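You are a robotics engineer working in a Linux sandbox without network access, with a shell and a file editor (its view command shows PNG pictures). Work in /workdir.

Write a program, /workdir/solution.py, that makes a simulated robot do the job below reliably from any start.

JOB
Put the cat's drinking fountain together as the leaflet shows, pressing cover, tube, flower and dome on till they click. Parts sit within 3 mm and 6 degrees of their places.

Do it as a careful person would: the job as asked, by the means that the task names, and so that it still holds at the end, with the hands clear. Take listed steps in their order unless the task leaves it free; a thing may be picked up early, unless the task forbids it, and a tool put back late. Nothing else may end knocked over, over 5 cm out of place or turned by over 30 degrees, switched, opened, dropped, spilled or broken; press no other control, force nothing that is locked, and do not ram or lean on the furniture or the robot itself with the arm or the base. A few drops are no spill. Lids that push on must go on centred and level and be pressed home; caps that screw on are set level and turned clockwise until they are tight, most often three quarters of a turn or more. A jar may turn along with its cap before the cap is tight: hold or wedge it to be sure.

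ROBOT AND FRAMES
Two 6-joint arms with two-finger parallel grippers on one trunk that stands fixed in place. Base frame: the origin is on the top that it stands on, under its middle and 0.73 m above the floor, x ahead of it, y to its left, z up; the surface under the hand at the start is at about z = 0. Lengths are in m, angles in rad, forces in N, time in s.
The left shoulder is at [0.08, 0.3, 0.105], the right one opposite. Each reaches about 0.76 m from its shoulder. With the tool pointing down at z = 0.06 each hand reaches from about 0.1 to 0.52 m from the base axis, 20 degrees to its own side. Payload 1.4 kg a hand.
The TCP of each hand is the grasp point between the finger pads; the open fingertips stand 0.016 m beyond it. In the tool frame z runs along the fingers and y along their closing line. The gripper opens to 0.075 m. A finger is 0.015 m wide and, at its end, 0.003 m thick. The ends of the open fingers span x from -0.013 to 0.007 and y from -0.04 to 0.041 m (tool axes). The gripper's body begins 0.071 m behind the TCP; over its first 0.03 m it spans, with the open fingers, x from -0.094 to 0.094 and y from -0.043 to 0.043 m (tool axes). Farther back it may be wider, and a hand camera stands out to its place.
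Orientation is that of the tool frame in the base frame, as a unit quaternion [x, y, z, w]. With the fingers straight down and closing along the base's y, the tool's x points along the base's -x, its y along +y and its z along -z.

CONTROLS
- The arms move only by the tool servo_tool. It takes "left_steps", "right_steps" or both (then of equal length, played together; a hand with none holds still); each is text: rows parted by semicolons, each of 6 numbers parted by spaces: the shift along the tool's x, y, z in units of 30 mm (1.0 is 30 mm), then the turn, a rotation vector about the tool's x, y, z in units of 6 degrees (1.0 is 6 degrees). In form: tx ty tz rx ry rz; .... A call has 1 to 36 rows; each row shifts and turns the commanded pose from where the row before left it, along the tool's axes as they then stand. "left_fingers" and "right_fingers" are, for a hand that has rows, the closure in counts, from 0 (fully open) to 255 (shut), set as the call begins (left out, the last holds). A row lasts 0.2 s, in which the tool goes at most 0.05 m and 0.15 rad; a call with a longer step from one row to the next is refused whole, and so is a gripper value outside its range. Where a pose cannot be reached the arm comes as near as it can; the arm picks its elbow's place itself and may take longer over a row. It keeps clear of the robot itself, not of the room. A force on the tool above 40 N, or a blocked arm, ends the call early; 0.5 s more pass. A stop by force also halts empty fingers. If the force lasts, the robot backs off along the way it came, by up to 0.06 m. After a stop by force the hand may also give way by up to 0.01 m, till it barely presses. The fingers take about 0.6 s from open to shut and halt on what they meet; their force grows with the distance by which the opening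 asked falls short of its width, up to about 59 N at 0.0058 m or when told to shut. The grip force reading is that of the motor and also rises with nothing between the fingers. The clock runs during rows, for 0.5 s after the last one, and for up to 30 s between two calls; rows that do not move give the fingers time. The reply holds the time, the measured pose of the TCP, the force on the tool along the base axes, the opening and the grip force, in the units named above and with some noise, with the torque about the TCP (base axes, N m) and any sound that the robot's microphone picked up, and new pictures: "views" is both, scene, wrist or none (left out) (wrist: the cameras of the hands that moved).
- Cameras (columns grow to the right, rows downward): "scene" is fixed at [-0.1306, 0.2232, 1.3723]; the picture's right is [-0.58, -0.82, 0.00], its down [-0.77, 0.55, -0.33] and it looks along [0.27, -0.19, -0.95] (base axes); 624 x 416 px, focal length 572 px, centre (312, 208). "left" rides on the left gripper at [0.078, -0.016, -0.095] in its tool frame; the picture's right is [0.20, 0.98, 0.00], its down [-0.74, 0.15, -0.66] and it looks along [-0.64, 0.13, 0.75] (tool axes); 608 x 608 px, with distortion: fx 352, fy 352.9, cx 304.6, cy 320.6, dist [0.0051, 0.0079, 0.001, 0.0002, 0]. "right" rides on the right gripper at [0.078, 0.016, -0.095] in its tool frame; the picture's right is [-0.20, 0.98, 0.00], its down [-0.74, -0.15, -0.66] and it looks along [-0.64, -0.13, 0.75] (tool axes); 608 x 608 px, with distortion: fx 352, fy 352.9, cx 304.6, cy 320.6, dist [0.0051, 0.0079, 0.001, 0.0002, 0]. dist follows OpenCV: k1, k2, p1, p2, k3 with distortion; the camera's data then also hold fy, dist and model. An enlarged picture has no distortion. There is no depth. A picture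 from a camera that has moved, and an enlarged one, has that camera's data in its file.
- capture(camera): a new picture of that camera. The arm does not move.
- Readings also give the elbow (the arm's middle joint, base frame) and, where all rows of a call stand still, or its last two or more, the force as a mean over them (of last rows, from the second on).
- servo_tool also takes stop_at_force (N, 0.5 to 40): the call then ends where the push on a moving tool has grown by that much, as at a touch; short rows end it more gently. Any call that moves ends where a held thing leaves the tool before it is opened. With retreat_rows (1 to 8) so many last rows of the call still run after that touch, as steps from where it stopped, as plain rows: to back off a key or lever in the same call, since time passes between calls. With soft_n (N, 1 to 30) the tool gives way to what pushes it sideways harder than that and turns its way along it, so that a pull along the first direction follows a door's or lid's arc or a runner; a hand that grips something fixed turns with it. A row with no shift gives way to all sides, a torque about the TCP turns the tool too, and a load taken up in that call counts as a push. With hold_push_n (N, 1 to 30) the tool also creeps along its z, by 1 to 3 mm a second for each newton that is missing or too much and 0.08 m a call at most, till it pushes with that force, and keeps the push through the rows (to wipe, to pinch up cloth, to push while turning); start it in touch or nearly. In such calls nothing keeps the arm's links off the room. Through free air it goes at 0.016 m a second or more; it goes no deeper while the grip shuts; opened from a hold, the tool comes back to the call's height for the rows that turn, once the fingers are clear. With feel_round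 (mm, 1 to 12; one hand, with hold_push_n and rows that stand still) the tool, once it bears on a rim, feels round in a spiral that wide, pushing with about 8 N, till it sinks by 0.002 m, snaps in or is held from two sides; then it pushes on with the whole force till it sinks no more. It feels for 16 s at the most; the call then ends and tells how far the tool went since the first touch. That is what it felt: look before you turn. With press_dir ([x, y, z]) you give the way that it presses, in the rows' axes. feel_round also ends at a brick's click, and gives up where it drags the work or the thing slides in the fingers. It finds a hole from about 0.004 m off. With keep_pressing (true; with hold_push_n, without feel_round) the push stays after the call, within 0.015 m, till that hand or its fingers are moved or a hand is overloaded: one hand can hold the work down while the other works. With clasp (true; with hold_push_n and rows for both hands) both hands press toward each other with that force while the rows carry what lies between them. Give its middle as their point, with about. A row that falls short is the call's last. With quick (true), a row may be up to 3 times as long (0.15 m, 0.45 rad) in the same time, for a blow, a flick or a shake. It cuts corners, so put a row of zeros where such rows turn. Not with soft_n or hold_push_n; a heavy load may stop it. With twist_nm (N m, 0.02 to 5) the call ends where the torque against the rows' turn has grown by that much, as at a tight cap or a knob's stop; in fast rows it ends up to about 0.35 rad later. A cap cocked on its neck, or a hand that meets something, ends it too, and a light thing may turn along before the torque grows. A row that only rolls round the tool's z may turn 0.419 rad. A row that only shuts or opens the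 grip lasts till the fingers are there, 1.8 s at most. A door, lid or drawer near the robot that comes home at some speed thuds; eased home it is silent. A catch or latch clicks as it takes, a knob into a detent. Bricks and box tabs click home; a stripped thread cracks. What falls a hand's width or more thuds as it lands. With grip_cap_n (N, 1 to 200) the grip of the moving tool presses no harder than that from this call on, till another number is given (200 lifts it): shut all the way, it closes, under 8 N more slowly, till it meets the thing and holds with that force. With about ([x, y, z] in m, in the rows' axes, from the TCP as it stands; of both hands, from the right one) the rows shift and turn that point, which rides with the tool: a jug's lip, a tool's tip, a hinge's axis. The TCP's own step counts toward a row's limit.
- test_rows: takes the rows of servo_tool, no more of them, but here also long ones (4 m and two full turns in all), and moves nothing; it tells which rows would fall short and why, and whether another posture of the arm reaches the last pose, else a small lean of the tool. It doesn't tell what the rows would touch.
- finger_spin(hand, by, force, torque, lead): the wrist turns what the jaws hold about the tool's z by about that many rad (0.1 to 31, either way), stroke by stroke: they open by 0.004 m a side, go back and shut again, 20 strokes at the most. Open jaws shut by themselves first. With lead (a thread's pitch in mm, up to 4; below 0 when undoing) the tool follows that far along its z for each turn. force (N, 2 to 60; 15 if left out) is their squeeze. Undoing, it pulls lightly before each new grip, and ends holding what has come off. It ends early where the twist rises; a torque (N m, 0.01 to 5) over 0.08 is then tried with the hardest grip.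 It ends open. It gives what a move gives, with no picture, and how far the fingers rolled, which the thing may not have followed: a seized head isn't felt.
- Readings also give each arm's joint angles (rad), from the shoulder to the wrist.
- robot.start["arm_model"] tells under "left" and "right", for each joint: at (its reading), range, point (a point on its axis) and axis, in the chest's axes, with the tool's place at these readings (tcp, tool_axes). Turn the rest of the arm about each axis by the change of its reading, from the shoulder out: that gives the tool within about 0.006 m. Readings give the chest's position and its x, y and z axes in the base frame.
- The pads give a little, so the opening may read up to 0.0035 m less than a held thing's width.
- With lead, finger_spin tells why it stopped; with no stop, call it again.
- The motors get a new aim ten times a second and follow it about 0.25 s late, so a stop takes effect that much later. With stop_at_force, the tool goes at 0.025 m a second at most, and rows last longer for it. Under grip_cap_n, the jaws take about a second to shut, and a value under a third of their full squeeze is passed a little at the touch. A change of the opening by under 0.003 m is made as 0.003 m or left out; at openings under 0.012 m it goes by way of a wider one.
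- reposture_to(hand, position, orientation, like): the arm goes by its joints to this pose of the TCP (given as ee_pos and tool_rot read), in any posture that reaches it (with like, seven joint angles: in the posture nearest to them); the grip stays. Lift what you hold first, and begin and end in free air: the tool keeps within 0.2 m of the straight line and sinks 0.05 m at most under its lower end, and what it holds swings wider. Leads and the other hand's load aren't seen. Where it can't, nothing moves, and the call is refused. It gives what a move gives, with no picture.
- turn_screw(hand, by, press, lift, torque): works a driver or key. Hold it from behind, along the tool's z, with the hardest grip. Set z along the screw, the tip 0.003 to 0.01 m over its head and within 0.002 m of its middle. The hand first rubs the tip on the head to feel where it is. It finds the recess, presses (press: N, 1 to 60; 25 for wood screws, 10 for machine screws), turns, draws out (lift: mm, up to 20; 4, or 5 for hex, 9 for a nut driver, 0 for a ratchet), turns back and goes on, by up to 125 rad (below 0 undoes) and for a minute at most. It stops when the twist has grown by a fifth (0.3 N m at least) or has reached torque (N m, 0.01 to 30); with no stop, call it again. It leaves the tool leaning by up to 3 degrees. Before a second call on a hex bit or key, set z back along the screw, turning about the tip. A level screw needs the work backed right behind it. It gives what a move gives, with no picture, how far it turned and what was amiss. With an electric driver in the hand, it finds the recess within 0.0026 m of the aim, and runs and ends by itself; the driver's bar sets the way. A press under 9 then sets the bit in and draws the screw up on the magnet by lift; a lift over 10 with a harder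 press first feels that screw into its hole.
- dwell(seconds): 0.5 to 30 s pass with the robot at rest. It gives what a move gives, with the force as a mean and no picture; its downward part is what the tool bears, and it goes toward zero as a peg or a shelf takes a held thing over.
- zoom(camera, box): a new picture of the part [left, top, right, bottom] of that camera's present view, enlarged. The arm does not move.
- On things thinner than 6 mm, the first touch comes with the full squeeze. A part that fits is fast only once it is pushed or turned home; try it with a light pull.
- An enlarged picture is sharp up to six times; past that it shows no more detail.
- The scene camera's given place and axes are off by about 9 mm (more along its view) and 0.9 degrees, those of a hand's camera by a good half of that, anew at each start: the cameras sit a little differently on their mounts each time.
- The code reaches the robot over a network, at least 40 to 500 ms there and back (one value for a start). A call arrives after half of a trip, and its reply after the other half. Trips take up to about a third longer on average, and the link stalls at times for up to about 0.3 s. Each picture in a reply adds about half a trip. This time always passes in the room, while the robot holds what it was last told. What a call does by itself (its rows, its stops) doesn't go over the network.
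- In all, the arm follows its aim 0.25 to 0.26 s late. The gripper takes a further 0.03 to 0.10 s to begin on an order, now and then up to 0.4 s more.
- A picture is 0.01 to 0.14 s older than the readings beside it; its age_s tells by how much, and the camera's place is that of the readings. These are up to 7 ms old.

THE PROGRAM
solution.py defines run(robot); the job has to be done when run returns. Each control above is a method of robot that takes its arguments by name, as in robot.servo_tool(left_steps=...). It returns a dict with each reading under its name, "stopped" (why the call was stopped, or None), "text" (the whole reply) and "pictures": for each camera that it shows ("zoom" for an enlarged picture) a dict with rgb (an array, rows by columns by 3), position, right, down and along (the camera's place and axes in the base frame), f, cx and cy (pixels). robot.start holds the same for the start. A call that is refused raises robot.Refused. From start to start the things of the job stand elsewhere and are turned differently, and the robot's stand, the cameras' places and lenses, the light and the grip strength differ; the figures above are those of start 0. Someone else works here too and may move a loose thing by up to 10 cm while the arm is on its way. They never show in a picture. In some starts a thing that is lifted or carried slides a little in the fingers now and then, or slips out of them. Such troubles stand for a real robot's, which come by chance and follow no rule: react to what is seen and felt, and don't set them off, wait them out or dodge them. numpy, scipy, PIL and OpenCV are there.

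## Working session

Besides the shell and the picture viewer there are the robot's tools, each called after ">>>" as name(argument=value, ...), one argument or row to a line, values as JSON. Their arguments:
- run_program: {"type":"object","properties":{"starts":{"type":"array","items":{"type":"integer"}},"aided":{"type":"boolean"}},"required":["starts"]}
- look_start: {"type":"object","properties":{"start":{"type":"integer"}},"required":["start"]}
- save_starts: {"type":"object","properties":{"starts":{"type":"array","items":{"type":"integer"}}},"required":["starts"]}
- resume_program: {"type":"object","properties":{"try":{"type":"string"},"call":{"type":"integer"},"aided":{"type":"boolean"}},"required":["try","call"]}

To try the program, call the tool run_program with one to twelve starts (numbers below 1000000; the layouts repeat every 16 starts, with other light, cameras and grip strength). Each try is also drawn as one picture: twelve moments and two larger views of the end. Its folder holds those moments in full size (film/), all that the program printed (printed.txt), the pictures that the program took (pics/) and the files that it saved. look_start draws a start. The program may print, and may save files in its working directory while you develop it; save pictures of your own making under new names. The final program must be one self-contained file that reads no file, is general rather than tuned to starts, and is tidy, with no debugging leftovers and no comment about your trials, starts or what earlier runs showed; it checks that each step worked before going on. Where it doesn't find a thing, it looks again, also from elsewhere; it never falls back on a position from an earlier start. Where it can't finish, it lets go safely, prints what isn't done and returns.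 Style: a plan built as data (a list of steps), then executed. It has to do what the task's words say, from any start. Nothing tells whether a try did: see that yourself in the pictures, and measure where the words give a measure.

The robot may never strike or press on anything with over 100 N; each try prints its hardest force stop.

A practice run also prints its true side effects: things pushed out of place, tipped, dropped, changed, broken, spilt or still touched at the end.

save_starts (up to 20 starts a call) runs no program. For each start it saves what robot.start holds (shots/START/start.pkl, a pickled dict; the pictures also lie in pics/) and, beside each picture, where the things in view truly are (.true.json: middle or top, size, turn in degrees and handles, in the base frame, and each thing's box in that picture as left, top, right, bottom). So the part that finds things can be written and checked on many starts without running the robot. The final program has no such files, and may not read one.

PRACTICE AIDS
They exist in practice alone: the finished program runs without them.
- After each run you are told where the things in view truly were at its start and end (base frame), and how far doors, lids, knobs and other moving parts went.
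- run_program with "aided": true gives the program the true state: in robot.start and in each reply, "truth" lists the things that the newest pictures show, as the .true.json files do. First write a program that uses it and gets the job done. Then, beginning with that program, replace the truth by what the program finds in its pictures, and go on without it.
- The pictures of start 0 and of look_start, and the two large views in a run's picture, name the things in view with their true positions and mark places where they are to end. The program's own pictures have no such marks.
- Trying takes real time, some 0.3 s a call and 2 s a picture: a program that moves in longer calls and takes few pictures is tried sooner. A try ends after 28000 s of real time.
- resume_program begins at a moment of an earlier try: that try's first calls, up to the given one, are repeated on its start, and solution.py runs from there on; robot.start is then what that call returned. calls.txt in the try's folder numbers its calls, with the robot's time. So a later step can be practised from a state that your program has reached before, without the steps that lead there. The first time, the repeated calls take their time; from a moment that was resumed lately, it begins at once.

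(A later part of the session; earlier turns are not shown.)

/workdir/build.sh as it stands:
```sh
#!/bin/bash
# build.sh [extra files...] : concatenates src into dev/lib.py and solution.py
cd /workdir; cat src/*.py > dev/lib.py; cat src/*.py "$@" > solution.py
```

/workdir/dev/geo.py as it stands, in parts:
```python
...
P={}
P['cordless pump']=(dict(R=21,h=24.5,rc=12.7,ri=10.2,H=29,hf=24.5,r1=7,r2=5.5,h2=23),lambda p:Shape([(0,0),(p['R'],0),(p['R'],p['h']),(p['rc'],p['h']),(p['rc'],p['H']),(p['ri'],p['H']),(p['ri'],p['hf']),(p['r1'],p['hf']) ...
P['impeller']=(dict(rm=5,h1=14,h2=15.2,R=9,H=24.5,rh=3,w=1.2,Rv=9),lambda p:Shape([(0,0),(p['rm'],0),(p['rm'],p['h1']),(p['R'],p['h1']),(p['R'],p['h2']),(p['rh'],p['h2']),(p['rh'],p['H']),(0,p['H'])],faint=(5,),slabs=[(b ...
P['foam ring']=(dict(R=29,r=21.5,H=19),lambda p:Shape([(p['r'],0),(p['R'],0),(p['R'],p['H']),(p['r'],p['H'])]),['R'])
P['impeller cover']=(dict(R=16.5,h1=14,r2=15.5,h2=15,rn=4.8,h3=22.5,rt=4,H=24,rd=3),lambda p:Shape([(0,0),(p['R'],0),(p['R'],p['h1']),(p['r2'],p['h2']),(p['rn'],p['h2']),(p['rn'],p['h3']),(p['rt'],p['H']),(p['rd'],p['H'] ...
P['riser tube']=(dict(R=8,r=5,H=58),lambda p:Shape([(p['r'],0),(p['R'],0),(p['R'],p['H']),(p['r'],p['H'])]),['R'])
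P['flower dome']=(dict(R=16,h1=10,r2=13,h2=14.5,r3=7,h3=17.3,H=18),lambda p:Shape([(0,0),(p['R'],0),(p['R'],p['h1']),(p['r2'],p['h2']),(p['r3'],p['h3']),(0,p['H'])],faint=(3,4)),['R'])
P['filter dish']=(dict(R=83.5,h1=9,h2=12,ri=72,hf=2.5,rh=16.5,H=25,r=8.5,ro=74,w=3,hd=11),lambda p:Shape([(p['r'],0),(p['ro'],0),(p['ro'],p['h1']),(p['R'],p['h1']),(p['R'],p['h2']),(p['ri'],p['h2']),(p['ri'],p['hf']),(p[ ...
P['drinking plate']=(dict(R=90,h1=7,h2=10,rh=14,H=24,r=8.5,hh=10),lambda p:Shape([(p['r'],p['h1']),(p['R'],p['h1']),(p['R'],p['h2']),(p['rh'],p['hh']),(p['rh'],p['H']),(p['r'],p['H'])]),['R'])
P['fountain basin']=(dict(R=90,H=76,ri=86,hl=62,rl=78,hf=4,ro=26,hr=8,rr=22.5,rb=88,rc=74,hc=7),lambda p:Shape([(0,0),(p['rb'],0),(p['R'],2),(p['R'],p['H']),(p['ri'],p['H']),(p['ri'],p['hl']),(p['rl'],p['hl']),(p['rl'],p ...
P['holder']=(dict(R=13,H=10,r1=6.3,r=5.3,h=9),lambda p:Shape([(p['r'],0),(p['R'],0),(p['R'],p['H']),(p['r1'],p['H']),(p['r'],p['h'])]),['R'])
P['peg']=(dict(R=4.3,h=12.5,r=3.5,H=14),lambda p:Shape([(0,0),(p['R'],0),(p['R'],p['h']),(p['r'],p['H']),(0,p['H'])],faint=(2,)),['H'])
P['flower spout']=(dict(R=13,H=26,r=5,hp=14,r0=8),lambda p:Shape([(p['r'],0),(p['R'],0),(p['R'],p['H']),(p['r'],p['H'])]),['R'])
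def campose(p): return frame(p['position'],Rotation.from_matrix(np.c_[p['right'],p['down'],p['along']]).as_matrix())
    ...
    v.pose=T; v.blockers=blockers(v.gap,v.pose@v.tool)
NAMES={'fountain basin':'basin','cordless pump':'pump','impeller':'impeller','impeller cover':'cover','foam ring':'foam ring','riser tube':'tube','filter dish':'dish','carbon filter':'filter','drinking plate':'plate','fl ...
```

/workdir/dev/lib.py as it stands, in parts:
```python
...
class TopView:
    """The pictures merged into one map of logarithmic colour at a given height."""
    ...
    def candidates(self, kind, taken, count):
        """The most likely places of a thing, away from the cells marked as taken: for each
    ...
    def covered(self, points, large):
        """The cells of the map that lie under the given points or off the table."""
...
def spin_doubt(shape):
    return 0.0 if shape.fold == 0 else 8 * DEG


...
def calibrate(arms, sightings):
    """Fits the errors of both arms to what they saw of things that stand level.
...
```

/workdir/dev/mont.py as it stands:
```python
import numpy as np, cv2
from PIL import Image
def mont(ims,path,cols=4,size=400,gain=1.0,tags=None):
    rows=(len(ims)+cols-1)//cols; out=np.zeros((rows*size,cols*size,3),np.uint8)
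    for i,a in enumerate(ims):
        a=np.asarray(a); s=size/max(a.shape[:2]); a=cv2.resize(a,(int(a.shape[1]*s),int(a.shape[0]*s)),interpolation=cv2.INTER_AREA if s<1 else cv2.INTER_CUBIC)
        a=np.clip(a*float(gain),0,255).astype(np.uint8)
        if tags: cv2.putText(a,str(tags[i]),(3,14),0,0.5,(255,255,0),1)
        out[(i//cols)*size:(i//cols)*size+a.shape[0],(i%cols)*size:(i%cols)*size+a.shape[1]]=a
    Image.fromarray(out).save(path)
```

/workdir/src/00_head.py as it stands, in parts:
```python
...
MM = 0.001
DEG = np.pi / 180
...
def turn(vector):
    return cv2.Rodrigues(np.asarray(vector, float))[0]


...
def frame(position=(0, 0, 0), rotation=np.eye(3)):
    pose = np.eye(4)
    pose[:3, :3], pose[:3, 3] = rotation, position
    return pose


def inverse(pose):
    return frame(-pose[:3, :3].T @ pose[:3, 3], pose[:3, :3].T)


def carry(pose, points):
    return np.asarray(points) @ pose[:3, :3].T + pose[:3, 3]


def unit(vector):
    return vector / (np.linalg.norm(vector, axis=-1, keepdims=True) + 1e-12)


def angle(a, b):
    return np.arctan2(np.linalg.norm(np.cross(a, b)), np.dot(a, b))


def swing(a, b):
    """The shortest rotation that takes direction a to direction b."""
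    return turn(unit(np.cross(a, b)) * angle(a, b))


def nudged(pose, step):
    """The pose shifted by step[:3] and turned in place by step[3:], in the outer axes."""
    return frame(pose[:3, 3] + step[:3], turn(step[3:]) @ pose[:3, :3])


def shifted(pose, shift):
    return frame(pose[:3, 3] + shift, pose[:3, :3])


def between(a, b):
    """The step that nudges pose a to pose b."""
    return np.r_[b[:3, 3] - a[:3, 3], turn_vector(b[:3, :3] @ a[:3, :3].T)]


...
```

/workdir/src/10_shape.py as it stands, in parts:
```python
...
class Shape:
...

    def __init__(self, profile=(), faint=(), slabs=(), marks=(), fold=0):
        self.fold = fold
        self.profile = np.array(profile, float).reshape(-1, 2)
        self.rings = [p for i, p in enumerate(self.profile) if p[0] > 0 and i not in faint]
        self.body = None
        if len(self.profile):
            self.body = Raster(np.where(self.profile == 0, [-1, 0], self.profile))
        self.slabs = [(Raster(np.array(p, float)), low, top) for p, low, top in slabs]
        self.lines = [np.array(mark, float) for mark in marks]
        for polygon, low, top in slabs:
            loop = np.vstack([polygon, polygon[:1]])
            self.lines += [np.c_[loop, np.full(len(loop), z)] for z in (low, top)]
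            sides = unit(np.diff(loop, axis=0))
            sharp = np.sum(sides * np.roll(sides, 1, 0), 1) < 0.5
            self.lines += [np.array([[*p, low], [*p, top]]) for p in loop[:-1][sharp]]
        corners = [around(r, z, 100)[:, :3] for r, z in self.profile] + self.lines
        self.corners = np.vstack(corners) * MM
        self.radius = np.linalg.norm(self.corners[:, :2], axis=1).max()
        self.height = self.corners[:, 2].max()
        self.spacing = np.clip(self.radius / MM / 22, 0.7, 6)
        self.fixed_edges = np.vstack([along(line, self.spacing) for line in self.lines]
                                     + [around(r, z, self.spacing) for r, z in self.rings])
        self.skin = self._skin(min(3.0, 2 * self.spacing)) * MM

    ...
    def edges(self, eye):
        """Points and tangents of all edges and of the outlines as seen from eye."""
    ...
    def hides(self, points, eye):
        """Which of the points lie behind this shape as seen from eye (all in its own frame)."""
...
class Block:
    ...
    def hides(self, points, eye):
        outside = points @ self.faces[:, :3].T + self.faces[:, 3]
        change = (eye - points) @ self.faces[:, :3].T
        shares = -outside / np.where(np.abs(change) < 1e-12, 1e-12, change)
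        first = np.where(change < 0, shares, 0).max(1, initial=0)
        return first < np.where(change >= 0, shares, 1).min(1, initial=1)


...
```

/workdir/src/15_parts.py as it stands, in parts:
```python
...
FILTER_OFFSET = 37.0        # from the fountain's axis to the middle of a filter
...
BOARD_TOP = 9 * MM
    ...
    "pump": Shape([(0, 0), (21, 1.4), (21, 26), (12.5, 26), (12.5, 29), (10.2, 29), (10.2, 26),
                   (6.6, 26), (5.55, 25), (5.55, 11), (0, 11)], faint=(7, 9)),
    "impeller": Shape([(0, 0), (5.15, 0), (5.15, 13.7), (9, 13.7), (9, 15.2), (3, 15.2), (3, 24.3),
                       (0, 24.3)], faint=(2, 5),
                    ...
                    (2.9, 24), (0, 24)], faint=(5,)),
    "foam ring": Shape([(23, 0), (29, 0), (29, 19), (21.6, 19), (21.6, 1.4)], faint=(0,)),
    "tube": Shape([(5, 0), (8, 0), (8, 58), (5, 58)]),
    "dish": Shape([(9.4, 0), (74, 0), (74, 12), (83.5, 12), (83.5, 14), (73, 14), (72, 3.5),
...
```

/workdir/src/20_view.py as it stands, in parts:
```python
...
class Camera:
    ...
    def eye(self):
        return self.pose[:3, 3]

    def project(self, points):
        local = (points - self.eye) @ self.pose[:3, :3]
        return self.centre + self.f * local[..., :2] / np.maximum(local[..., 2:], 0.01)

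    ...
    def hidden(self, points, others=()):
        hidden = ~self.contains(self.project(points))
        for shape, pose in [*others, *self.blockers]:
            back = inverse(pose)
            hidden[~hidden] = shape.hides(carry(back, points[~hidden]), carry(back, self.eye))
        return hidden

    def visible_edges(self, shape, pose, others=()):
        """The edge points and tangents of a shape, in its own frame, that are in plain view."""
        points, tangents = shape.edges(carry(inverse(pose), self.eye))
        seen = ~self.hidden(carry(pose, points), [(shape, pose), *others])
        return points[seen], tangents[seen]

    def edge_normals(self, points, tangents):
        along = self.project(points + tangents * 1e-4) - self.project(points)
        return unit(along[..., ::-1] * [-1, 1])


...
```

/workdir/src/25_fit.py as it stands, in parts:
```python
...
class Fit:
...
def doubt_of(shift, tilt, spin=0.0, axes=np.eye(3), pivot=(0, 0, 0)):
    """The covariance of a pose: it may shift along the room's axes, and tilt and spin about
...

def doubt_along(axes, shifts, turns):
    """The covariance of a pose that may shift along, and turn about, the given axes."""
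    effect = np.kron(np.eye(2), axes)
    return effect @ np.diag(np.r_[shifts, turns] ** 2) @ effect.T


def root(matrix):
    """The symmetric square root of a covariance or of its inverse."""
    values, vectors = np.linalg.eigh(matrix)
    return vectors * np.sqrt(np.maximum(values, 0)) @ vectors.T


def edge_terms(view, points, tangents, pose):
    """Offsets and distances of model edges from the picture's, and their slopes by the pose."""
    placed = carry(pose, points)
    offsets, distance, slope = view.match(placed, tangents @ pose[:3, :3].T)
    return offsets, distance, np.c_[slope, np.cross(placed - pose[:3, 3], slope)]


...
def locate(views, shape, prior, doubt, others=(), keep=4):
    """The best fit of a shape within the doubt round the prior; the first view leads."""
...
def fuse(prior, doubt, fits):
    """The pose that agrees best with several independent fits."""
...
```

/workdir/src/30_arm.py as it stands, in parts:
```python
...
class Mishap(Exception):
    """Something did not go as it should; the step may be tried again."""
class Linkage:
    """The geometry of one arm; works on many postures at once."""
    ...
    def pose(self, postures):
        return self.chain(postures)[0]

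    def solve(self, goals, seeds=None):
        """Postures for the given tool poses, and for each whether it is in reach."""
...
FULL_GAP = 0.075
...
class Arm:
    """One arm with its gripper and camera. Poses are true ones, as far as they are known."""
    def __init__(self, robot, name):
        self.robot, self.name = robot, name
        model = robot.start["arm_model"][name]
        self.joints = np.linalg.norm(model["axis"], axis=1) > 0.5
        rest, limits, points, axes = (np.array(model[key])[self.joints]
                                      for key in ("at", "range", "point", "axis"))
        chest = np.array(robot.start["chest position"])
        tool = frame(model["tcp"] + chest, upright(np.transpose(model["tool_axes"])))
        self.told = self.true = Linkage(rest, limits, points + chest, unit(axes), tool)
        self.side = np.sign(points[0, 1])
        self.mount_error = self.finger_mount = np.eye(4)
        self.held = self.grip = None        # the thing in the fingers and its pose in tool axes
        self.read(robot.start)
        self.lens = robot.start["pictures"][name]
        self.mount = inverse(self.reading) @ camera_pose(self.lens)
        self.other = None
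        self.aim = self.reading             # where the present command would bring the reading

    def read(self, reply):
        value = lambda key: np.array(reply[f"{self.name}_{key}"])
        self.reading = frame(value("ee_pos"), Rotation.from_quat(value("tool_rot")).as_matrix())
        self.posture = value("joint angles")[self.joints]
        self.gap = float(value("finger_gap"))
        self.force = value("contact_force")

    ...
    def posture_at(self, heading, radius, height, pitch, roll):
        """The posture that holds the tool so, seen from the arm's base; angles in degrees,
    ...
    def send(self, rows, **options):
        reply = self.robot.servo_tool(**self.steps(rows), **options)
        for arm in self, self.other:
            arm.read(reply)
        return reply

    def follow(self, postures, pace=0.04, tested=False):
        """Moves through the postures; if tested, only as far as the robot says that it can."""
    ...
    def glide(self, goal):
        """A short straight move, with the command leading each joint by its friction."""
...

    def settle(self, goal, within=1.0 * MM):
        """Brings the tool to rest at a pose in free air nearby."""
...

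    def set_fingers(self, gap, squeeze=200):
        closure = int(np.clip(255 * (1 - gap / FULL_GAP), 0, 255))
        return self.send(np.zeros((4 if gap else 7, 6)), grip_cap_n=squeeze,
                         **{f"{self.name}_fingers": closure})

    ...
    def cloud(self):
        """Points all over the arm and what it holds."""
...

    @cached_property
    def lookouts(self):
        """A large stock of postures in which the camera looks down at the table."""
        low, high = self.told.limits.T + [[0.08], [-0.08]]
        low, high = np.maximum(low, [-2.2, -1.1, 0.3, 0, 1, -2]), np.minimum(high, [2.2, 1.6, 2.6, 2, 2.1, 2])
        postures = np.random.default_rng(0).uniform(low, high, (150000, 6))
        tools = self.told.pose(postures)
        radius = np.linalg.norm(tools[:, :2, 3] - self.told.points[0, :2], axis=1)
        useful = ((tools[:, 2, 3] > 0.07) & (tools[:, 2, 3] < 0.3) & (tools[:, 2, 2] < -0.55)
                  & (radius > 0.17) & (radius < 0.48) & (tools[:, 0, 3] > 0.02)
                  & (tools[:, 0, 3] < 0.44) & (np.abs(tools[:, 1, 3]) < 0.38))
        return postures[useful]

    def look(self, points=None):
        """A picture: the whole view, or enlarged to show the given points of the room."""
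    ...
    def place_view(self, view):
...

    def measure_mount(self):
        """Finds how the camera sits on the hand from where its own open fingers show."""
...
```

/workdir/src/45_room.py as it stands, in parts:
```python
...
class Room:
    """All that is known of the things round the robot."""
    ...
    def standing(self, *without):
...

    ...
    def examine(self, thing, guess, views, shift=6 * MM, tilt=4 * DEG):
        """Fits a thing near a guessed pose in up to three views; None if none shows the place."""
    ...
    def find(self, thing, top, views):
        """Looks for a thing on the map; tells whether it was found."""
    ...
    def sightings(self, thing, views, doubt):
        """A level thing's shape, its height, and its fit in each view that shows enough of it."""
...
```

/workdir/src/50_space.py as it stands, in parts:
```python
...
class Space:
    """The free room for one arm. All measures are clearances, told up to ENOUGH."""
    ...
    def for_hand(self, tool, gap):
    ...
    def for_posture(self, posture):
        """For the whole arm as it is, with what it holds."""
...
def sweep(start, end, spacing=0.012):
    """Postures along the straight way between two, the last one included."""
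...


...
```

```bash
cd /workdir; cat > src/55_scout.py <<'EOF'


# ---------------------------------------------------------------- looking round

# Tool poses as (heading toward the other arm, radius, height, outward pitch, roll).
LOOKOUTS = [(-4, .36, .135, 4, 0), (40, .42, .18, 20, 0), (48, .31, .165, 6, 0), (60, .27, .16, 0, 80),
            (-10, .31, .18, 10, 110), (-20, .19, .16, 0, -45), (10, .23, .16, 0, -80),
            (40, .19, .16, 0, -80), (90, .23, .18, 10, -80), (60, .27, .18, 10, -80),
            (20, .42, .18, 20, -110)]
PARKED = (-5, .26, .16, 0, 0)


class Scout:
    """Moves the two arms through free air and looks at things."""

    def __init__(self, robot):
        self.room = Room()
        self.arms = left, right = Arm(robot, "left"), Arm(robot, "right")
        left.other, right.other = right, left

    def travel(self, arm, goal):
        """Takes the arm to a posture, round whatever is in the way."""
        route = Space(self.room, arm).route(goal)
        if route is None and np.abs(arm.other.posture - arm.other.posture_at(*PARKED)).max() > 0.1:
            self.park(arm.other)
            route = Space(self.room, arm).route(goal)
        if route is None:
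            raise Mishap(f"the {arm.name} arm finds no free way")
        postures = []
        for start, end in zip(route, route[1:]):
            postures += [*sweep(start, end, 0.028), end, end]
        arm.follow(postures[:-1], tested=True)

    def park(self, arm):
        route = Space(self.room, arm).route(arm.posture_at(*PARKED))
        if route is None:
            raise Mishap(f"the {arm.name} arm cannot get out of the way")
        arm.follow([q for a, b in zip(route, route[1:]) for q in (*sweep(a, b, 0.028), b)], tested=True)

    def tour(self):
        """Pictures of the whole table, from both hands."""
        views = []
        for arm in self.arms:
            for lookout in *LOOKOUTS, PARKED:
                arm.follow([*sweep(arm.posture, arm.posture_at(*lookout), 0.035)], tested=True)
                arm.follow([arm.posture_at(*lookout)])
                views.append(arm.look())
        return views

    def recalibrate(self, views, sightings):
        calibrate(self.arms, [sighting for sighting in sightings if len(sighting[2]) > 1])
        for view in views:
            view.arm.place_view(view)

    def survey(self):
        """Finds all things, and from their pictures the errors of the arms."""
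        for arm in self.arms:
            arm.measure_mount()
        self.understand(self.tour())

    def understand(self, views):
        room, basin, best = self.room, self.room.basin, None
        top = TopView(views, BOARD_TOP + basin.shape.height)
        for _, (guess,) in top.candidates("basin", top.covered(room.cloud(), True), 3):
            basin.pose = shifted(guess, Z * BOARD_TOP)
            sighting = room.sightings(basin, views, doubt_of([14 * MM, 14 * MM, 8 * MM], 2.5 * DEG))
            best = sighting if best is None or len(sighting[2]) > len(best[2]) else best
            if len(best[2]) > 5:
                break
        self.recalibrate(views, [best])
        room.find(basin, TopView(views, BOARD_TOP + basin.shape.height), views)
        room.find(room.board, TopView(views, BOARD_TOP), views)
        top = TopView(views, 0.025)
        for thing in room.things.values():
            if thing.shape.radius > 0.05 and thing is not basin:
                room.find(thing, top, views)
        level = [thing for thing in (room.board, *room.standing())
                 if thing.pose is not None and angle(thing.pose[:3, 2], Z) < 2 * DEG]
        self.recalibrate(views, [room.sightings(thing, views, doubt_of(4 * MM, 0.8 * DEG, spin_doubt(thing.shape) / 8))
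                                 for thing in level])
        for thing in room.board, *room.standing():
            thing.pose = room.examine(thing, thing.pose, views, 3 * MM, 0.5 * DEG).pose
        for thing, height in (room.board, 0), (basin, BOARD_TOP):
            thing.pose = frame([*thing.pose[:2, 3], height], swing(thing.pose[:3, 2], Z) @ thing.pose[:3, :3])
        top = TopView(views, 0.025)
        for thing in room.things.values():
            if thing.pose is None:
                room.find(thing, top, views)

    def vantage(self, arm, targets, elevation=55, apart=(), distance=0.19):
        """Takes the arm's camera where it has a good view of the targets (shape, pose): from
        about that elevation, and across the lines of sight from the eyes in apart."""
        middle = np.mean([carry(pose, Z * shape.height / 2) for shape, pose in targets], 0)
        cameras = arm.true.pose(arm.lookouts) @ arm.mount
        outward = cameras[:, :3, 3] - middle
        lines = unit(outward)
        merits = -(((np.linalg.norm(outward, axis=1) - distance) / 0.08) ** 2
                   + (np.arccos(-np.sum(lines * cameras[:, :3, 2], 1)) / (24 * DEG)) ** 4
                   + ((np.arcsin(lines[:, 2]) / DEG - elevation) / 16) ** 2
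                   + sum(2.5 * (lines @ unit(eye - middle)) ** 2 for eye in apart)
                   + 1.5 * np.linalg.norm((arm.lookouts - arm.posture) * JOINT_SWEEP, axis=1))
        space, solids, options = Space(self.room, arm), self.room.solids() + list(targets), []
        solids = [(shape, pose) for shape, pose in solids if np.linalg.norm(pose[:3, 3] - middle) < 0.15]
        for k in np.argsort(-merits)[:400]:
            if space.for_posture(arm.lookouts[k]) > 0.02:
                camera = arm.camera(arm.true.pose(arm.lookouts[k]))
                options.append((merits[k] + 6 * min(camera.share_seen(*target, solids) for target in targets), k))
            if len(options) == 40:
                break
        for _, k in sorted(options, reverse=True)[:4]:
            try:
                return self.travel(arm, arm.lookouts[k])
            except Mishap:
                continue
        raise Mishap(f"the {arm.name} camera finds no place to look from")

    def nearest_arm(self, place):
        free = [arm for arm in self.arms if not arm.held]
        return min(free, key=lambda arm: np.linalg.norm(arm.told.points[0] - place))

    def inspect(self, thing):
        """Measures a loose thing from close by, from two sides; tells whether it was there."""
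        arm, views = self.nearest_arm(thing.middle), []
        for _ in range(2):
            self.vantage(arm, [(thing.shape, thing.pose)], 50, [view.eye for view in views],
                         0.16 + thing.shape.radius)
            views.append(arm.look(surround(thing.shape, thing.pose, 10 * MM)))
        fit = self.room.examine(thing, thing.pose, views, 3 * MM, min(6 * DEG, 2 * MM / thing.shape.radius))
        NOTE("inspect", thing, fit, views)
        if fit is None or fit.support < 0.45:
            return False
        thing.pose = fit.pose
        return True


def surround(shape, pose, margin):
    """Points that mark out a thing with some room round it."""
    return (carry(pose, shape.corners)[:, None] + margin * np.vstack([np.eye(3), -np.eye(3)])).reshape(-1, 3)


def NOTE(*a):
    pass
EOF
python - <<'EOF'
s=open('/workdir/src/20_view.py').read()
s=s.replace('''    def edge_normals(''','''    def share_seen(self, shape, pose, others):
        """How much of what a shape turns toward the camera is not hidden by anything else."""
        points = shape.edges(carry(inverse(pose), self.eye))[0]
        points = points[::len(points) // 90 + 1]
        points = carry(pose, points[~shape.hides(points, carry(inverse(pose), self.eye))])
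        return np.mean(~self.hidden(points, [other for other in others if other[0] is not shape]))

    def edge_normals(''')
open('/workdir/src/20_view.py','w').write(s)
EOF
cat > src/60_handle.py <<'EOF'


# ---------------------------------------------------------------- picking up and handing over

PAD = np.array([1, 0, 12]) * MM         # the point between the fingertips that takes hold


@dataclass(frozen=True)
class Hold:
    """A way to take a thing: across a width (mm) at a height on its axis (mm), with the tool
    tipped from straight down the axis by one of the pitches (degrees, the best first)."""
    width: float
    height: float
    pitches: tuple
    squeeze: float = 25
    spins: tuple = tuple(range(0, 360, 15))
    offset: float = 0

    def grips(self):
        """The thing's poses in the tool's axes, each with the rank of its pitch."""
        place = np.array([self.offset, 0, self.height]) * MM
        return [(frame(PAD) @ inverse(frame(place, turn(spin * DEG * Z) @ turn((180 - pitch) * DEG * Y))), rank)
                for rank, pitch in enumerate(self.pitches) for spin in self.spins]


@dataclass
class Grasp:
    arm: Arm
    hold: Hold
    grip: np.ndarray
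    opening: float
    merit: float


def ease(linkage, postures):
    """How far postures are from the joints' limits, from 0 (at one) to 1 (well away)."""
    room = np.minimum(postures - linkage.limits[:, 0], linkage.limits[:, 1] - postures)
    return np.clip(room / 0.25, 0, 1).min(-1)


def within_reach(arm, tools, *shifts):
    """For tool poses and each shift of them: the postures, and the least ease (0 if out of reach)."""
    postures, reached = arm.true.solve(tools)
    least = ease(arm.true, postures) * reached
    for shift in shifts:
        kept = np.flatnonzero(least)
        moved = tools[kept].copy()
        moved[:, :3, 3] += (np.zeros((len(tools), 3)) + shift)[kept]
        if len(kept):
            others, reached = arm.true.solve(moved, postures[kept])
            least[kept] = np.minimum(least[kept], ease(arm.true, others) * reached)
    return postures, least


class Handler(Scout):
    """Takes things into the fingers."""
    STANDOFF = 0.04

    def grasps(self, arm, thing, pose, hold):
        """The ways in which the arm can take a thing at that pose, the best first."""
        space, found = Space(self.room, arm, [thing], alone=True), []
        grips = [(grip @ flip, rank) for grip, rank in hold.grips() for flip in thing.shape.flips]
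        tools = np.array([pose @ inverse(grip) for grip, _ in grips])
        _, eases = within_reach(arm, tools, -self.STANDOFF * tools[:, :3, 2], 0.02 * Z)
        for k in np.flatnonzero(eases):
            for spare in 16, 8:
                opening = min((hold.width + spare) * MM, FULL_GAP)
                clear = space.for_hand(tools[k], opening)
                if clear > 1 * MM:
                    merit = min(clear / (6 * MM), 1) + eases[k] + spare / 32 - 0.15 * grips[k][1]
                    found.append(Grasp(arm, hold, grips[k][0], opening, merit))
        return sorted(found, key=lambda grasp: -grasp.merit)

    def take(self, thing, grasp):
        """Closes the fingers on a thing, after a last look at it from just above."""
        arm, shape = grasp.arm, thing.shape
        back = frame(-self.STANDOFF * Z)
        hover = thing.pose @ inverse(grasp.grip) @ back
        arm.set_fingers(grasp.opening)
        self.travel(arm, arm.true.solve(hover)[0][0])
        arm.settle(hover, 3 * MM)
        view = arm.look(surround(shape, thing.pose, 8 * MM))
        doubt = doubt_of(2 * MM, min(3 * DEG, 1 * MM / shape.radius), spin_doubt(shape) / 4, thing.pose[:3, :3])
        fit = locate([view], shape, thing.pose, doubt, self.room.solids(thing))
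        NOTE("take", thing, fit, [view])
        if fit.support < 0.45:
            thing.pose = None
            raise Mishap(f"the {thing.kind} is no longer where it was")
        thing.pose = fit.pose
        tool = thing.pose @ inverse(grasp.grip)
        arm.settle(tool @ frame(-0.016 * Z))
        arm.reach(tool)
        NOTE("reached", between(arm.tool, tool))
        arm.set_fingers(0, grasp.hold.squeeze)
        NOTE("gap", arm.gap)
        if abs(arm.gap - grasp.hold.width * MM + 1 * MM) > 3.5 * MM:
            arm.set_fingers(grasp.opening)
            arm.glide(tool @ back)
            raise Mishap(f"the fingers did not close on the {thing.kind}")
        arm.held, arm.grip, arm.hold, thing.pose = thing, grasp.grip, grasp.hold, None

    def measure_grip(self, arm):
        """Looks at what the hand holds, to see how it sits in the fingers."""
        thing, tool = arm.held, arm.tool
        view = arm.look(surround(thing.shape, tool @ arm.grip, 5 * MM))
        doubt = doubt_along(tool[:3, :3], np.array([2, 0.5, 2]) * MM, np.array([1.5, 5, 1.5]) * DEG,
                            tool[:3, :3] @ (PAD - arm.grip[:3, 3]))
        fit = locate([view], thing.shape, tool @ arm.grip, doubt)
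        NOTE("grip", thing, fit, [view], between(arm.grip, inverse(tool) @ fit.pose))
        if fit.support > 0.45:
            arm.grip = inverse(tool) @ fit.pose
        return fit.support > 0.45
EOF
python - <<'EOF'
s=open('/workdir/src/25_fit.py').read()
a=s.index('def doubt_along'); b=s.index('def root(')
s=s[:a]+'''def doubt_along(axes, shifts, turns, lever=(0, 0, 0)):
    """The covariance of a pose that may shift along the given axes, and turn about them round
    a point at the end of the lever."""
    effect = np.kron(np.eye(2), axes)
    effect[:3, 3:] = np.cross(lever, axes.T).T
    return effect @ np.diag(np.r_[shifts, turns] ** 2) @ effect.T


'''+s[b:]
open('/workdir/src/25_fit.py','w').write(s)
s=open('/workdir/src/10_shape.py').read()
s=s.replace("marks=(), fold=0):\n        self.fold = fold\n","marks=(), fold=0, either_end=False):\n        self.fold = fold\n")
s=s.replace("        self.spacing = np.clip","        self.flips = [np.eye(4)] + [frame(self.height * Z, turn(np.pi * X))] * either_end\n        self.spacing = np.clip")
open('/workdir/src/10_shape.py','w').write(s)
s=open('/workdir/src/15_parts.py').read()
s=s.replace("(8, 58), (5, 58)])","(8, 58), (5, 58)], either_end=True)")
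open('/workdir/src/15_parts.py','w').write(s)
s=open('/workdir/src/30_arm.py').read()
s=s.replace('''    def set_fingers(''','''    def reach(self, goal, within=1.0 * MM):
        """Glides to a pose close to things, and makes up for what it is left short."""
        self.glide(goal)
        for _ in range(3):
            miss = between(self.tool, goal)
            if np.linalg.norm(miss[:3]) < within:
                return
            self.nudge(miss * 0.8)

    def nudge(self, step, **options):
        """Moves the command by a step, without regard to where the tool is."""
        rows, poses = self.rows([self.told.solve(nudged(self.aim, step), self.posture)[0][0]] * 2, 0.01)
        self.aim = poses[-1]
        return self.send(rows, **options)

    def set_fingers(''')
s=s.replace("self.held = self.grip = None        # the thing in the fingers and its pose in tool axes","self.held = self.hold = self.grip = None    # the thing in the fingers, how, and at what pose")
open('/workdir/src/30_arm.py','w').write(s)
EOF
cat > dev/rec.py <<'EOF'


import pickle as _pickle, time as _time, os as _os
np.set_printoptions(precision=1,suppress=True,linewidth=170)
_U=np.array([MM,MM,MM,DEG,DEG,DEG])
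_NAMES={'fountain basin':'basin','cordless pump':'pump','impeller':'impeller','impeller cover':'cover','foam ring':'foam ring','riser tube':'tube','filter dish':'dish','carbon filter':'filter','drinking plate':'plate','flower spout':'flower','flower dome':'dome'}
class Rec:
    def __init__(s,robot): s.robot=robot; s.start=robot.start; s.Refused=robot.Refused; s.log=[('start',{},robot.start)]; s.truth={}; s.n=0; s.t=0; globals()['REC']=s
    def __getattr__(s,name):
        if name.startswith('__'): raise AttributeError(name)
        def call(**kw):
            r=getattr(s.robot,name)(**kw); s.log.append((name,kw,r)); s.n+=1; s.t=r.get('time',s.t); s.last=r
            for t in r.get('truth') or []: s.truth[t['name'],t['centre'][1]>0 if t['name']=='carbon filter' else 0]=t
            return r
        return call
    def save(s): _pickle.dump(s.log,open('log.pkl','wb'))
def _draw(v,items,others=()):
    a=np.clip(v.rgb*(150/max(40,np.percentile(v.rgb,85))),0,255).astype(np.uint8)
    for k,(sh,T) in enumerate(items):
        pts,tan=v.visible_edges(sh,T,[it for j,it in enumerate(items) if j!=k]+list(others))
        if not len(pts): continue
        o,d,_=edge_terms(v,pts,tan,T)
        for u,dd in zip(v.project(carry(T,pts)),d): cv2.circle(a,tuple((u*16).astype(int)),20,(0,255,0) if dd<1.2 else (255,0,0),-1,cv2.LINE_AA,4)
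    return a
_N=[0]
def _shot(tag,v,items,others=()):
    _N[0]+=1; cv2.imwrite('d%03d_%s.jpg'%(_N[0],tag.replace(' ','_')),_draw(v,items,others)[...,::-1]); return _N[0]
def _true(thing,pose):
    ts=[t for t in REC.truth.values() if _NAMES.get(t['name'])==thing.kind]
    if not ts: return ''
    m=carry(pose,Z*thing.shape.height/2); t=min(ts,key=lambda t:np.linalg.norm(m-t['centre']))
    return 'err%s tilt %.1f/%d'%((m-t['centre'])/MM,angle(pose[:3,2],Z)/DEG,t['tilt'])
def NOTE(tag,*a):
    out=[]
    if len(a)>2 and isinstance(a[0],Thing):
        thing,fit,views=a[:3]; a=a[3:]; out+=[thing.kind]
        if fit: out+=['sup %.2f n%d'%(fit.support,fit.count),_true(thing,fit.pose),'pic',*[_shot(tag+'_'+thing.kind,v,[(thing.shape,fit.pose)]) for v in views]]
    for x in a:
        if isinstance(x,np.ndarray) and x.shape==(6,): x=x/_U
        elif isinstance(x,np.ndarray) and x.shape==(3,): x=x/MM
        elif isinstance(x,float): x=round(x,4)
        out.append(x)
    print('#%d t%.0f'%(REC.n,REC.t),tag,*out,flush=True)
def checkpoint(w,name):
    rs=[a.robot for a in w.arms]
    for a in w.arms: a.robot=None; a.__dict__.pop('lookouts',None)
    st=dict(n=REC.n,truth=REC.truth,things={k:(t.pose,t.fitted) for k,t in w.room.things.items()},board=w.room.board.pose,start=REC.start,
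        arms=[dict(true=vars(a.true),held=[k for k,t in w.room.things.items() if t is a.held],hold=a.hold and vars(a.hold),**{k:getattr(a,k) for k in ('mount_error','finger_mount','grip','aim','reading','posture','gap')}) for a in w.arms])
    _pickle.dump(st,open('cp_%s.pkl'%name.replace(' ','_'),'wb'))
    for a,r in zip(w.arms,rs): a.robot=r
    print('CHECKPOINT',name,'call',REC.n)
def restore(cls,robot,path):
    st=_pickle.load(open(path,'rb')); robot.start=st['start']; robot.n=st['n']; robot.truth=st['truth']; w=cls(robot); w.room.board.pose=st['board']
    for k,(p,f) in st['things'].items(): w.room[k].pose=p; w.room[k].fitted=f
    for a,d in zip(w.arms,st['arms']):
        d=dict(d); a.true=Linkage.__new__(Linkage); vars(a.true).update(d.pop('true')); h=d.pop('held'); a.held=w.room[h[0]] if h else None; h=d.pop('hold'); a.hold=h and Hold(**h); vars(a).update(d)
    return w
EOF
cat > dev/x3.py <<'EOF'
def run(robot):
    robot=Rec(robot); w=Handler(robot)
    try:
        t=_time.time(); w.survey(); print('survey',_time.time()-t)
        for k,th in w.room.things.items(): print(k,None if th.pose is None else _true(th,th.pose))
        checkpoint(w,'survey')
        th=w.room['pump']; w.inspect(th); hold=Hold(42,13,(5,8))
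        gs=[g for a in w.arms for g in w.grasps(a,th,th.pose,hold)]; g=max(gs,key=lambda g:g.merit); print(len(gs),g.arm.name,g.merit,_time.time()-t)
        w.take(th,g); a=g.arm; a.glide(shifted(a.tool,Z*.03)); w.measure_grip(a); checkpoint(w,'held'); print(_time.time()-t)
    finally: robot.save()
EOF
./build.sh dev/rec.py dev/x3.py; python -c "import solution"
```

```text
(no output)
```

>>> run_program(
  starts=[1],
  aided=true,
)

```text
start 1: the program ran to its end; ended at 149 s after 120 calls; force stops 0; side effects: wf pump is still touched; picture: runs/012_start1/film.png
truly, at the start (base frame, m): cordless pump middle [0.263, 0.215, 0.024], turned 132.0 degrees; impeller middle [0.241, -0.109, 0.021], turned 37.0 degrees; foam ring middle [0.106, -0.119, 0.01], turned 18.0 degrees; filter dish middle [0.449, 0.222, 0.022], turned -22.0 degrees; carbon filter middle [0.243, 0.307, 0.019], turned 90.0 degrees; carbon filter middle [0.243, -0.337, 0.019], turned -90.0 degrees; drinking plate middle [0.4, -0.225, 0.021], turned -90.0 degrees; impeller cover middle [0.154, -0.246, 0.018], turned 13.0 degrees; riser tube middle [0.129, 0.225, 0.008], turned -100.0 degrees; flower spout middle [0.094, 0.08, 0.013], turned 105.0 degrees; flower dome middle [0.275, -0.22, 0.018], turned 74.0 degrees; fountain leaflet middle [0.632, -0.186, 0.133], turned -91.0 degrees; fountain basin middle [0.375, -0.015, 0.047], turned -90.0 degrees; drying board middle [0.33, -0.015, 0.012], turned -90.0 degrees; linen napkin middle [0.568, -0.602, 0.131], its own corners [[0.735, -0.441, 0.132], [0.431, -0.437, 0.134], [0.413, -0.744, 0.131], [0.718, -0.749, 0.131]], 100% lying open; badge stand leaflet middle [0.175, -0.309, -0.207], turned -180.0 degrees
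truly, at the end (base frame, m): cordless pump middle [0.262, 0.215, 0.052], turned 132.0 degrees; impeller middle [0.241, -0.109, 0.021], turned 37.0 degrees; foam ring middle [0.106, -0.119, 0.01], turned 18.0 degrees; filter dish middle [0.449, 0.222, 0.022], turned -22.0 degrees; carbon filter middle [0.243, 0.307, 0.019], turned 90.0 degrees; carbon filter middle [0.243, -0.337, 0.019], turned -90.0 degrees; drinking plate middle [0.4, -0.225, 0.021], turned -90.0 degrees; impeller cover middle [0.154, -0.246, 0.018], turned 12.0 degrees; riser tube middle [0.129, 0.225, 0.008], turned -100.0 degrees; flower spout middle [0.094, 0.08, 0.013], turned 105.0 degrees; flower dome middle [0.275, -0.22, 0.018], turned 74.0 degrees; drying board middle [0.33, -0.015, 0.012], turned -90.0 degrees; fountain basin middle [0.375, -0.015, 0.047], turned -90.0 degrees; fountain leaflet middle [0.632, -0.186, 0.133], turned -91.0 degrees; linen napkin middle [0.568, -0.602, 0.131], its own corners [[0.735, -0.441, 0.132], [0.431, -0.437, 0.134], [0.413, -0.744, 0.131], [0.718, -0.749, 0.131]], 100% lying open; badge stand leaflet middle [0.175, -0.309, -0.207], turned -180.0 degrees
survey 195.5766990184784
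basin err[ 0.6 -1.5  0. ] tilt 0.0/0
plate err[-0.3  0.6 -0.4] tilt 0.2/0
dish err[ 2.1  1.3 -0.2] tilt 0.1/0
first filter err[ 1.4 -2.2  6.1] tilt 2.5/0
second filter err[-0.7 -0.2  0.3] tilt 1.1/0
foam ring err[-1.9 -0.1 -0.3] tilt 0.2/0
pump err[-0.4 -0.6 -1.6] tilt 0.3/0
dome err[-1.9  0.2  1.1] tilt 5.5/0
flower err[ 0.6 -3.1  0.1] tilt 0.8/0
tube err[-0.7 -0.5  1.3] tilt 91.7/90
cover err[-0.4 -0.2  0.4] tilt 23.8/23
impeller err[-2.8 -0.6  3.2] tilt 1.1/0
CHECKPOINT survey call 100
#106 t126 inspect pump sup 0.67 n528 err[-1.3  0.4  0.8] tilt 0.8/0 pic 1 2
64 left 2.5 240.73321151733398
#111 t134 take pump sup 0.62 n528 err[-0.2  0.1  0. ] tilt 0.2/0 pic 3
#117 t144 reached [ 0.1 -0.1  1.   0.  -0.1  0. ]
#118 t147 gap 0.0416
#120 t149 grip pump sup 0.71 n487 err[-0.4  0.6  0.6] tilt 0.1/0 pic 4 [-0.  -0.7 -0.6 -0.1 -0.   0. ]
CHECKPOINT held call 120
276.79283475875854
```

```bash
cd /workdir; cat > dev/show.py <<'EOF'
import sys,glob
from mont import *
run=sys.argv[1]; d=glob.glob(f'/workdir/runs/{run}')[0]; size=int(sys.argv[2]); fs=[]
for a in sys.argv[3:]:
    if '-' in a and a[0].isdigit(): lo,hi=map(int,a.split('-')); fs+=[f for k in range(lo,hi+1) for f in glob.glob(f'{d}/d{k:03d}_*')]
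    elif a.isdigit(): fs+=glob.glob(f'{d}/d{int(a):03d}_*')
    else: fs+=sorted(glob.glob(f'{d}/{a}'))
mont([np.array(Image.open(f).convert('RGB')) for f in fs],'/workdir/pics/a.png',cols=min(len(fs),max(1,1600//size)),size=size,tags=[f.split('/')[-1][:-4] for f in fs])
EOF
python dev/show.py '012_*' 380 1-4; ls runs/012_start1 | head -20
```

```text
calls.txt
cp_held.pkl
cp_survey.pkl
d001_inspect_pump.jpg
d002_inspect_pump.jpg
d003_take_pump.jpg
d004_grip_pump.jpg
film
film.png
log.pkl
pics
printed.txt
solution.py
```

View /workdir/pics/a.png

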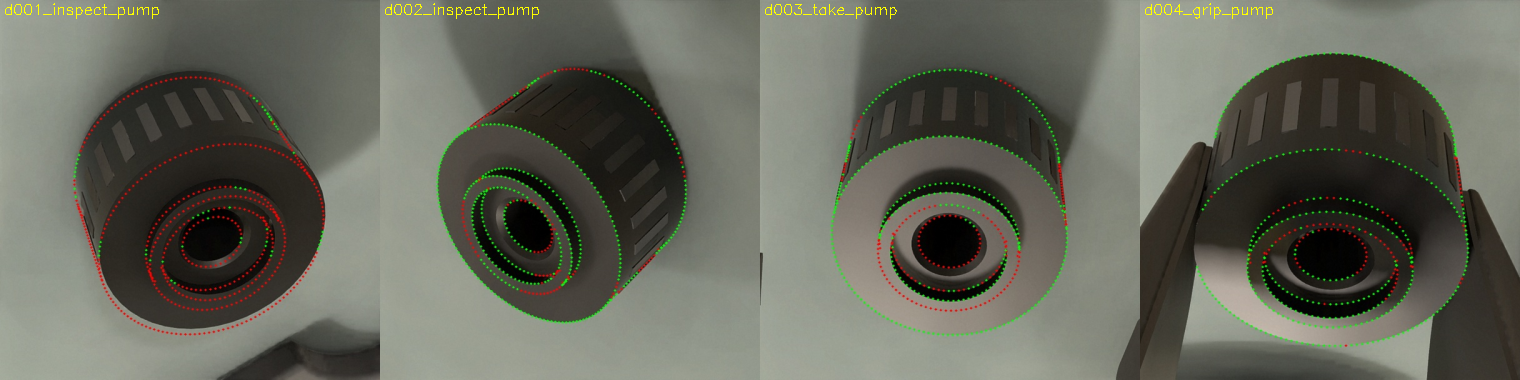

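```bash
cd /workdir; sed -i 's/(6.6, 26), (5.55, 25), (5.55, 11)/(7.1, 26), (5.55, 24.5), (5.55, 11)/' src/15_parts.py
cat > src/70_build.py <<'EOF'


# ---------------------------------------------------------------- putting parts in place

@dataclass(frozen=True)
class Step:
    """One step of the leaflet. Heights are in mm."""
    part: str
    seat: str               # the thing that the part is lined up with
    height: float           # of the part above its seat, when it is home
    hovers: tuple           # the heights above home at which it is lined up
    hold: Hold
    click: bool = False     # whether it has to be pressed home
    drop: float = 0         # how far above home it is let go
    wide: bool = False      # whether it hides the seat from the camera of the hand that holds it


class Builder(Handler):
    """Lines parts up over their seats, and sets or presses them down."""

    def homes(self, step):
        """The poses in which a step's part is in its place."""
        seat = self.room[step.seat]
        place = carry(seat.pose, Z * step.height * MM)
        if step.part.endswith("filter"):
            sides = [frame(place, seat.pose[:3, :3] @ turn(spin * Z)) @ frame(FILTER_OFFSET * MM * X)
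                     for spin in (0, np.pi)]
            taken = [thing.pose for thing in self.room.standing() if thing.kind == "filter" and thing.fitted]
            return [side for side in sides if all(side[:3, 0] @ other[:3, 0] < 0 for other in taken)]
        spins = (80, 90, 100, 260, 270, 280) if step.part == "dish" else range(0, 360, 10)
        return [frame(place, turn(spin * DEG * Z)) for spin in spins]

    def placing(self, arm, step, grip, space):
        """The best home pose for a part so held, and its merit; None if there is none."""
        homes = self.homes(step)
        tools = np.array([shifted(home, Z * step.drop * MM) @ inverse(grip) for home in homes])
        postures, eases = within_reach(arm, tools, Z * (step.hovers[0] - step.drop + 4) * MM)
        merits = eases - 0.3 * np.abs(postures[:, 5])
        best = None
        for k in [k for k in np.argsort(-merits)[:8] if eases[k]]:
            clear = space.for_hand(tools[k], min((step.hold.width + 6) * MM, FULL_GAP))
            if clear > 0.5 * MM and (best is None or merits[k] + min(clear / (6 * MM), 1) > best[1]):
                best = homes[k], merits[k] + min(clear / (6 * MM), 1)
        return best

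    def compare(self, step, pose, view):
        """Where one picture shows the part, counted from where it shows the seat."""
        part, seat = self.room[step.part], self.room[step.seat]
        others = self.room.solids(seat, part)
        own = view.arm.held is part
        blockers, view.blockers = view.blockers, [body for body in view.blockers if body[0] is not part.shape]
        doubt = doubt_of(2.5 * MM, 0.5 * DEG, spin_doubt(seat.shape) / 8, seat.pose[:3, :3], Z * seat.shape.height)
        base = locate([view], seat.shape, seat.pose, doubt, others + [(part.shape, pose)])
        doubt = doubt_of((1 if own else 2.5) * MM, 1.5 * DEG, spin_doubt(part.shape) / 4, pose[:3, :3])
        fit = locate([view], part.shape, pose, doubt, others + [(seat.shape, base.pose)])
        mouth = Z * step.height * MM if step.seat in ("basin", "dish") else Z * seat.shape.height
        error = carry(seat.pose, mouth) - carry(base.pose, mouth)
        SHOT("compare", view, [(part.shape, fit.pose), (seat.shape, base.pose)], others, round(fit.support, 2), fit.count, round(base.support, 2), base.count, error, between(pose, shifted(fit.pose, error)))
        view.blockers = blockers
        if min(fit.support, base.support) < 0.4 or min(fit.count, base.count) < 25:
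            return None
        effect = np.c_[np.eye(3), np.cross(np.eye(3), base.pose[:3, :3] @ mouth).T]
        line = (pose[:3, 3] - view.eye) * 0.008
        doubt = fit.doubt + doubt_of(0.15 * MM, 0.4 * DEG, 0.4 * DEG)
        doubt[:3, :3] += effect @ base.doubt @ effect.T + np.outer(line, line)
        return Fit(shifted(fit.pose, error), fit.support, fit.count, doubt)

    def glance(self, arm, step, pose):
        part, seat = self.room[step.part], self.room[step.seat]
        points = np.vstack([surround(part.shape, pose, 5 * MM), surround(seat.shape, seat.pose, 5 * MM)])
        if step.seat == "basin":
            points = points[np.linalg.norm(points - pose[:3, 3], axis=1) < 0.045]
        return self.compare(step, pose, arm.look(points))

    def line_up(self, arm, step, home):
        """Brings the held part exactly over its home; gives the tool's pose for the part at home."""
        part, seat, observer = arm.held, self.room[step.seat], arm.other
        grip, doubt = arm.grip, doubt_of(3 * MM, 0.7 * DEG, 1 * DEG)
        for stage, hover in enumerate(step.hovers):
            goal = shifted(home, Z * hover * MM)
            for attempt in range(4):
                arm.settle(goal @ inverse(grip))
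                pose, fits, eyes = arm.tool @ arm.grip, [], [arm.camera(arm.tool).eye]
                if stage == attempt == 0:
                    targets = [(part.shape, pose), (seat.shape, seat.pose)]
                    self.vantage(observer, targets, 20 if step.wide else 45, [] if step.wide else eyes, 0.22)
                    if step.wide:
                        fits.append(self.glance(observer, step, pose))
                        self.vantage(observer, targets, 20, [observer.camera(observer.tool).eye], 0.22)
                fits += [self.glance(viewer, step, pose) for viewer in (observer, arm)[:2 - step.wide]]
                if not any(fits):
                    raise Mishap(f"the {step.part} and its seat cannot be seen")
                fit = fuse(arm.tool @ grip, doubt, list(filter(None, fits)))
                grip, doubt = inverse(arm.tool) @ fit.pose, fit.doubt + doubt_of(0.6 * MM, 0.2 * DEG, 0.2 * DEG)
                if part.shape.fold != 1:
                    home = frame(home[:3, 3], swing(fit.pose[:3, 2], Z) @ fit.pose[:3, :3])
                    goal = shifted(home, Z * hover * MM)
                miss = between(fit.pose, goal)
                NOTE("miss", miss, np.sqrt(np.diag(fit.doubt)))
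                if np.linalg.norm(miss[:2]) < 0.6 * MM and np.linalg.norm(miss[3:]) < 1.2 * DEG:
                    break
        return home, home @ inverse(grip)


def SHOT(*a):
    pass


PLAN = [
    Step("pump", "basin", 6, (12,), Hold(42, 13, (5, 8, 2))),
    Step("impeller", "pump", 11, (23,), Hold(16, 20.5, (8, 5, 12), 15, tuple(range(0, 360, 60))), drop=4),
    Step("cover", "pump", 26, (15,), Hold(33, 7.5, (11, 8, 14)), click=True),
    Step("foam ring", "pump", 5.2, (51, 27), Hold(58, 10, (5, 8, 2), 8)),
    Step("tube", "cover", 14, (15,), Hold(16, 40, (13, 16, 10)), click=True),
    Step("dish", "tube", 3.7, (61,), Hold(38, 17, (15, 18, 21)), wide=True),
    Step("first filter", "dish", 3.5, (28, 15), Hold(4, 12, (20, 12, 28, 5), 25, (90, 270), 8)),
    Step("second filter", "dish", 3.5, (28, 15), Hold(4, 12, (20, 12, 28, 5), 25, (90, 270), 8)),
    Step("plate", "tube", 23, (42,), Hold(34, 16.5, (15, 18, 21)), wide=True),
    Step("flower", "tube", 48, (16,), Hold(24, 18, (16, 19, 22)), click=True),
    Step("dome", "flower", 18, (14,), Hold(32, 6.5, (16, 19, 22)), click=True),
]
EOF
cat >> dev/rec.py <<'EOF'
def SHOT(tag,v,items,others,*a): NOTE(tag,v.arm.name,'pic',_shot(tag,v,items,others),*a)
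def state(a,tag=''): r=REC.last; NOTE('  state',tag,'aim-read',between(a.reading,a.aim),'F',np.array(r.get(a.name+'_mean force',r[a.name+'_contact_force'])).tolist(),'gap',a.gap,r['stopped'],[l for l in r['text'].split('\n') if not l.startswith(('left','right','chest','time'))])
def tr(kind): print('   truth',[(t['centre'],t['tilt']) for t in REC.truth.values() if _NAMES.get(t['name'])==kind])
EOF
cat > dev/x3.py <<'EOF'
def fetch(w,step):
    th=w.room[step.part]; w.inspect(th)
    gs=sorted([g for a in w.arms for g in w.grasps(a,th,th.pose,step.hold)],key=lambda g:-g.merit)
    sp={a:Space(w.room,a,[th],True) for a in w.arms}
    g=next(g for g in gs if w.placing(g.arm,step,g.grip,sp[g.arm]))
    w.take(th,g); a=g.arm; a.glide(shifted(a.tool,Z*.025)); w.measure_grip(a); return a
def over(w,a,step):
    home,m=w.placing(a,step,a.grip,Space(w.room,a,[],True)); print('merit',m)
    w.travel(a,a.true.solve(shifted(home,Z*(step.hovers[0]+3)*MM)@inverse(a.grip))[0][0])
    return w.line_up(a,step,home)
def letgo(w,a,step,home):
    a.nudge(between(a.aim,a.reading)); a.set_fingers(min(FULL_GAP,(step.hold.width+7)*MM)); th=a.held; a.held=None; th.pose=home; th.fitted=True
    a.glide(shifted(a.tool,Z*.022)); w.glance(a.other,step,home); tr(th.kind)
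def run(robot):
    robot=Rec(robot); w=restore(Builder,robot,'/workdir/runs/012_start1/cp_held.pkl'); t=_time.time()
    try:
        a=w.arms[0]
        for step in PLAN[:2]:
            if not a.held: a=fetch(w,step)
            home,tool=over(w,a,step)
            goal=shifted(tool,Z*step.drop*MM); a.glide(goal); NOTE('down',between(a.tool,goal)); state(a)
            if not step.drop: a.nudge(np.r_[0,0,-.004,0,0,0]); NOTE('down',between(a.tool,goal)); state(a)
            letgo(w,a,step,home); checkpoint(w,step.part); print(_time.time()-t)
        step=PLAN[2]; a=fetch(w,step); home,tool=over(w,a,step); _pickle.dump((home,tool),open('ht.pkl','wb')); checkpoint(w,'cover over')
    finally: robot.save()
EOF
./build.sh dev/rec.py dev/x3.py; python -c "import solution"; sed -n '118,122p' runs/012_start1/calls.txt | cut -c1-150
```

```text
118 147.4 s servo_tool
119 148.8 s servo_tool
120 148.8 s zoom
```

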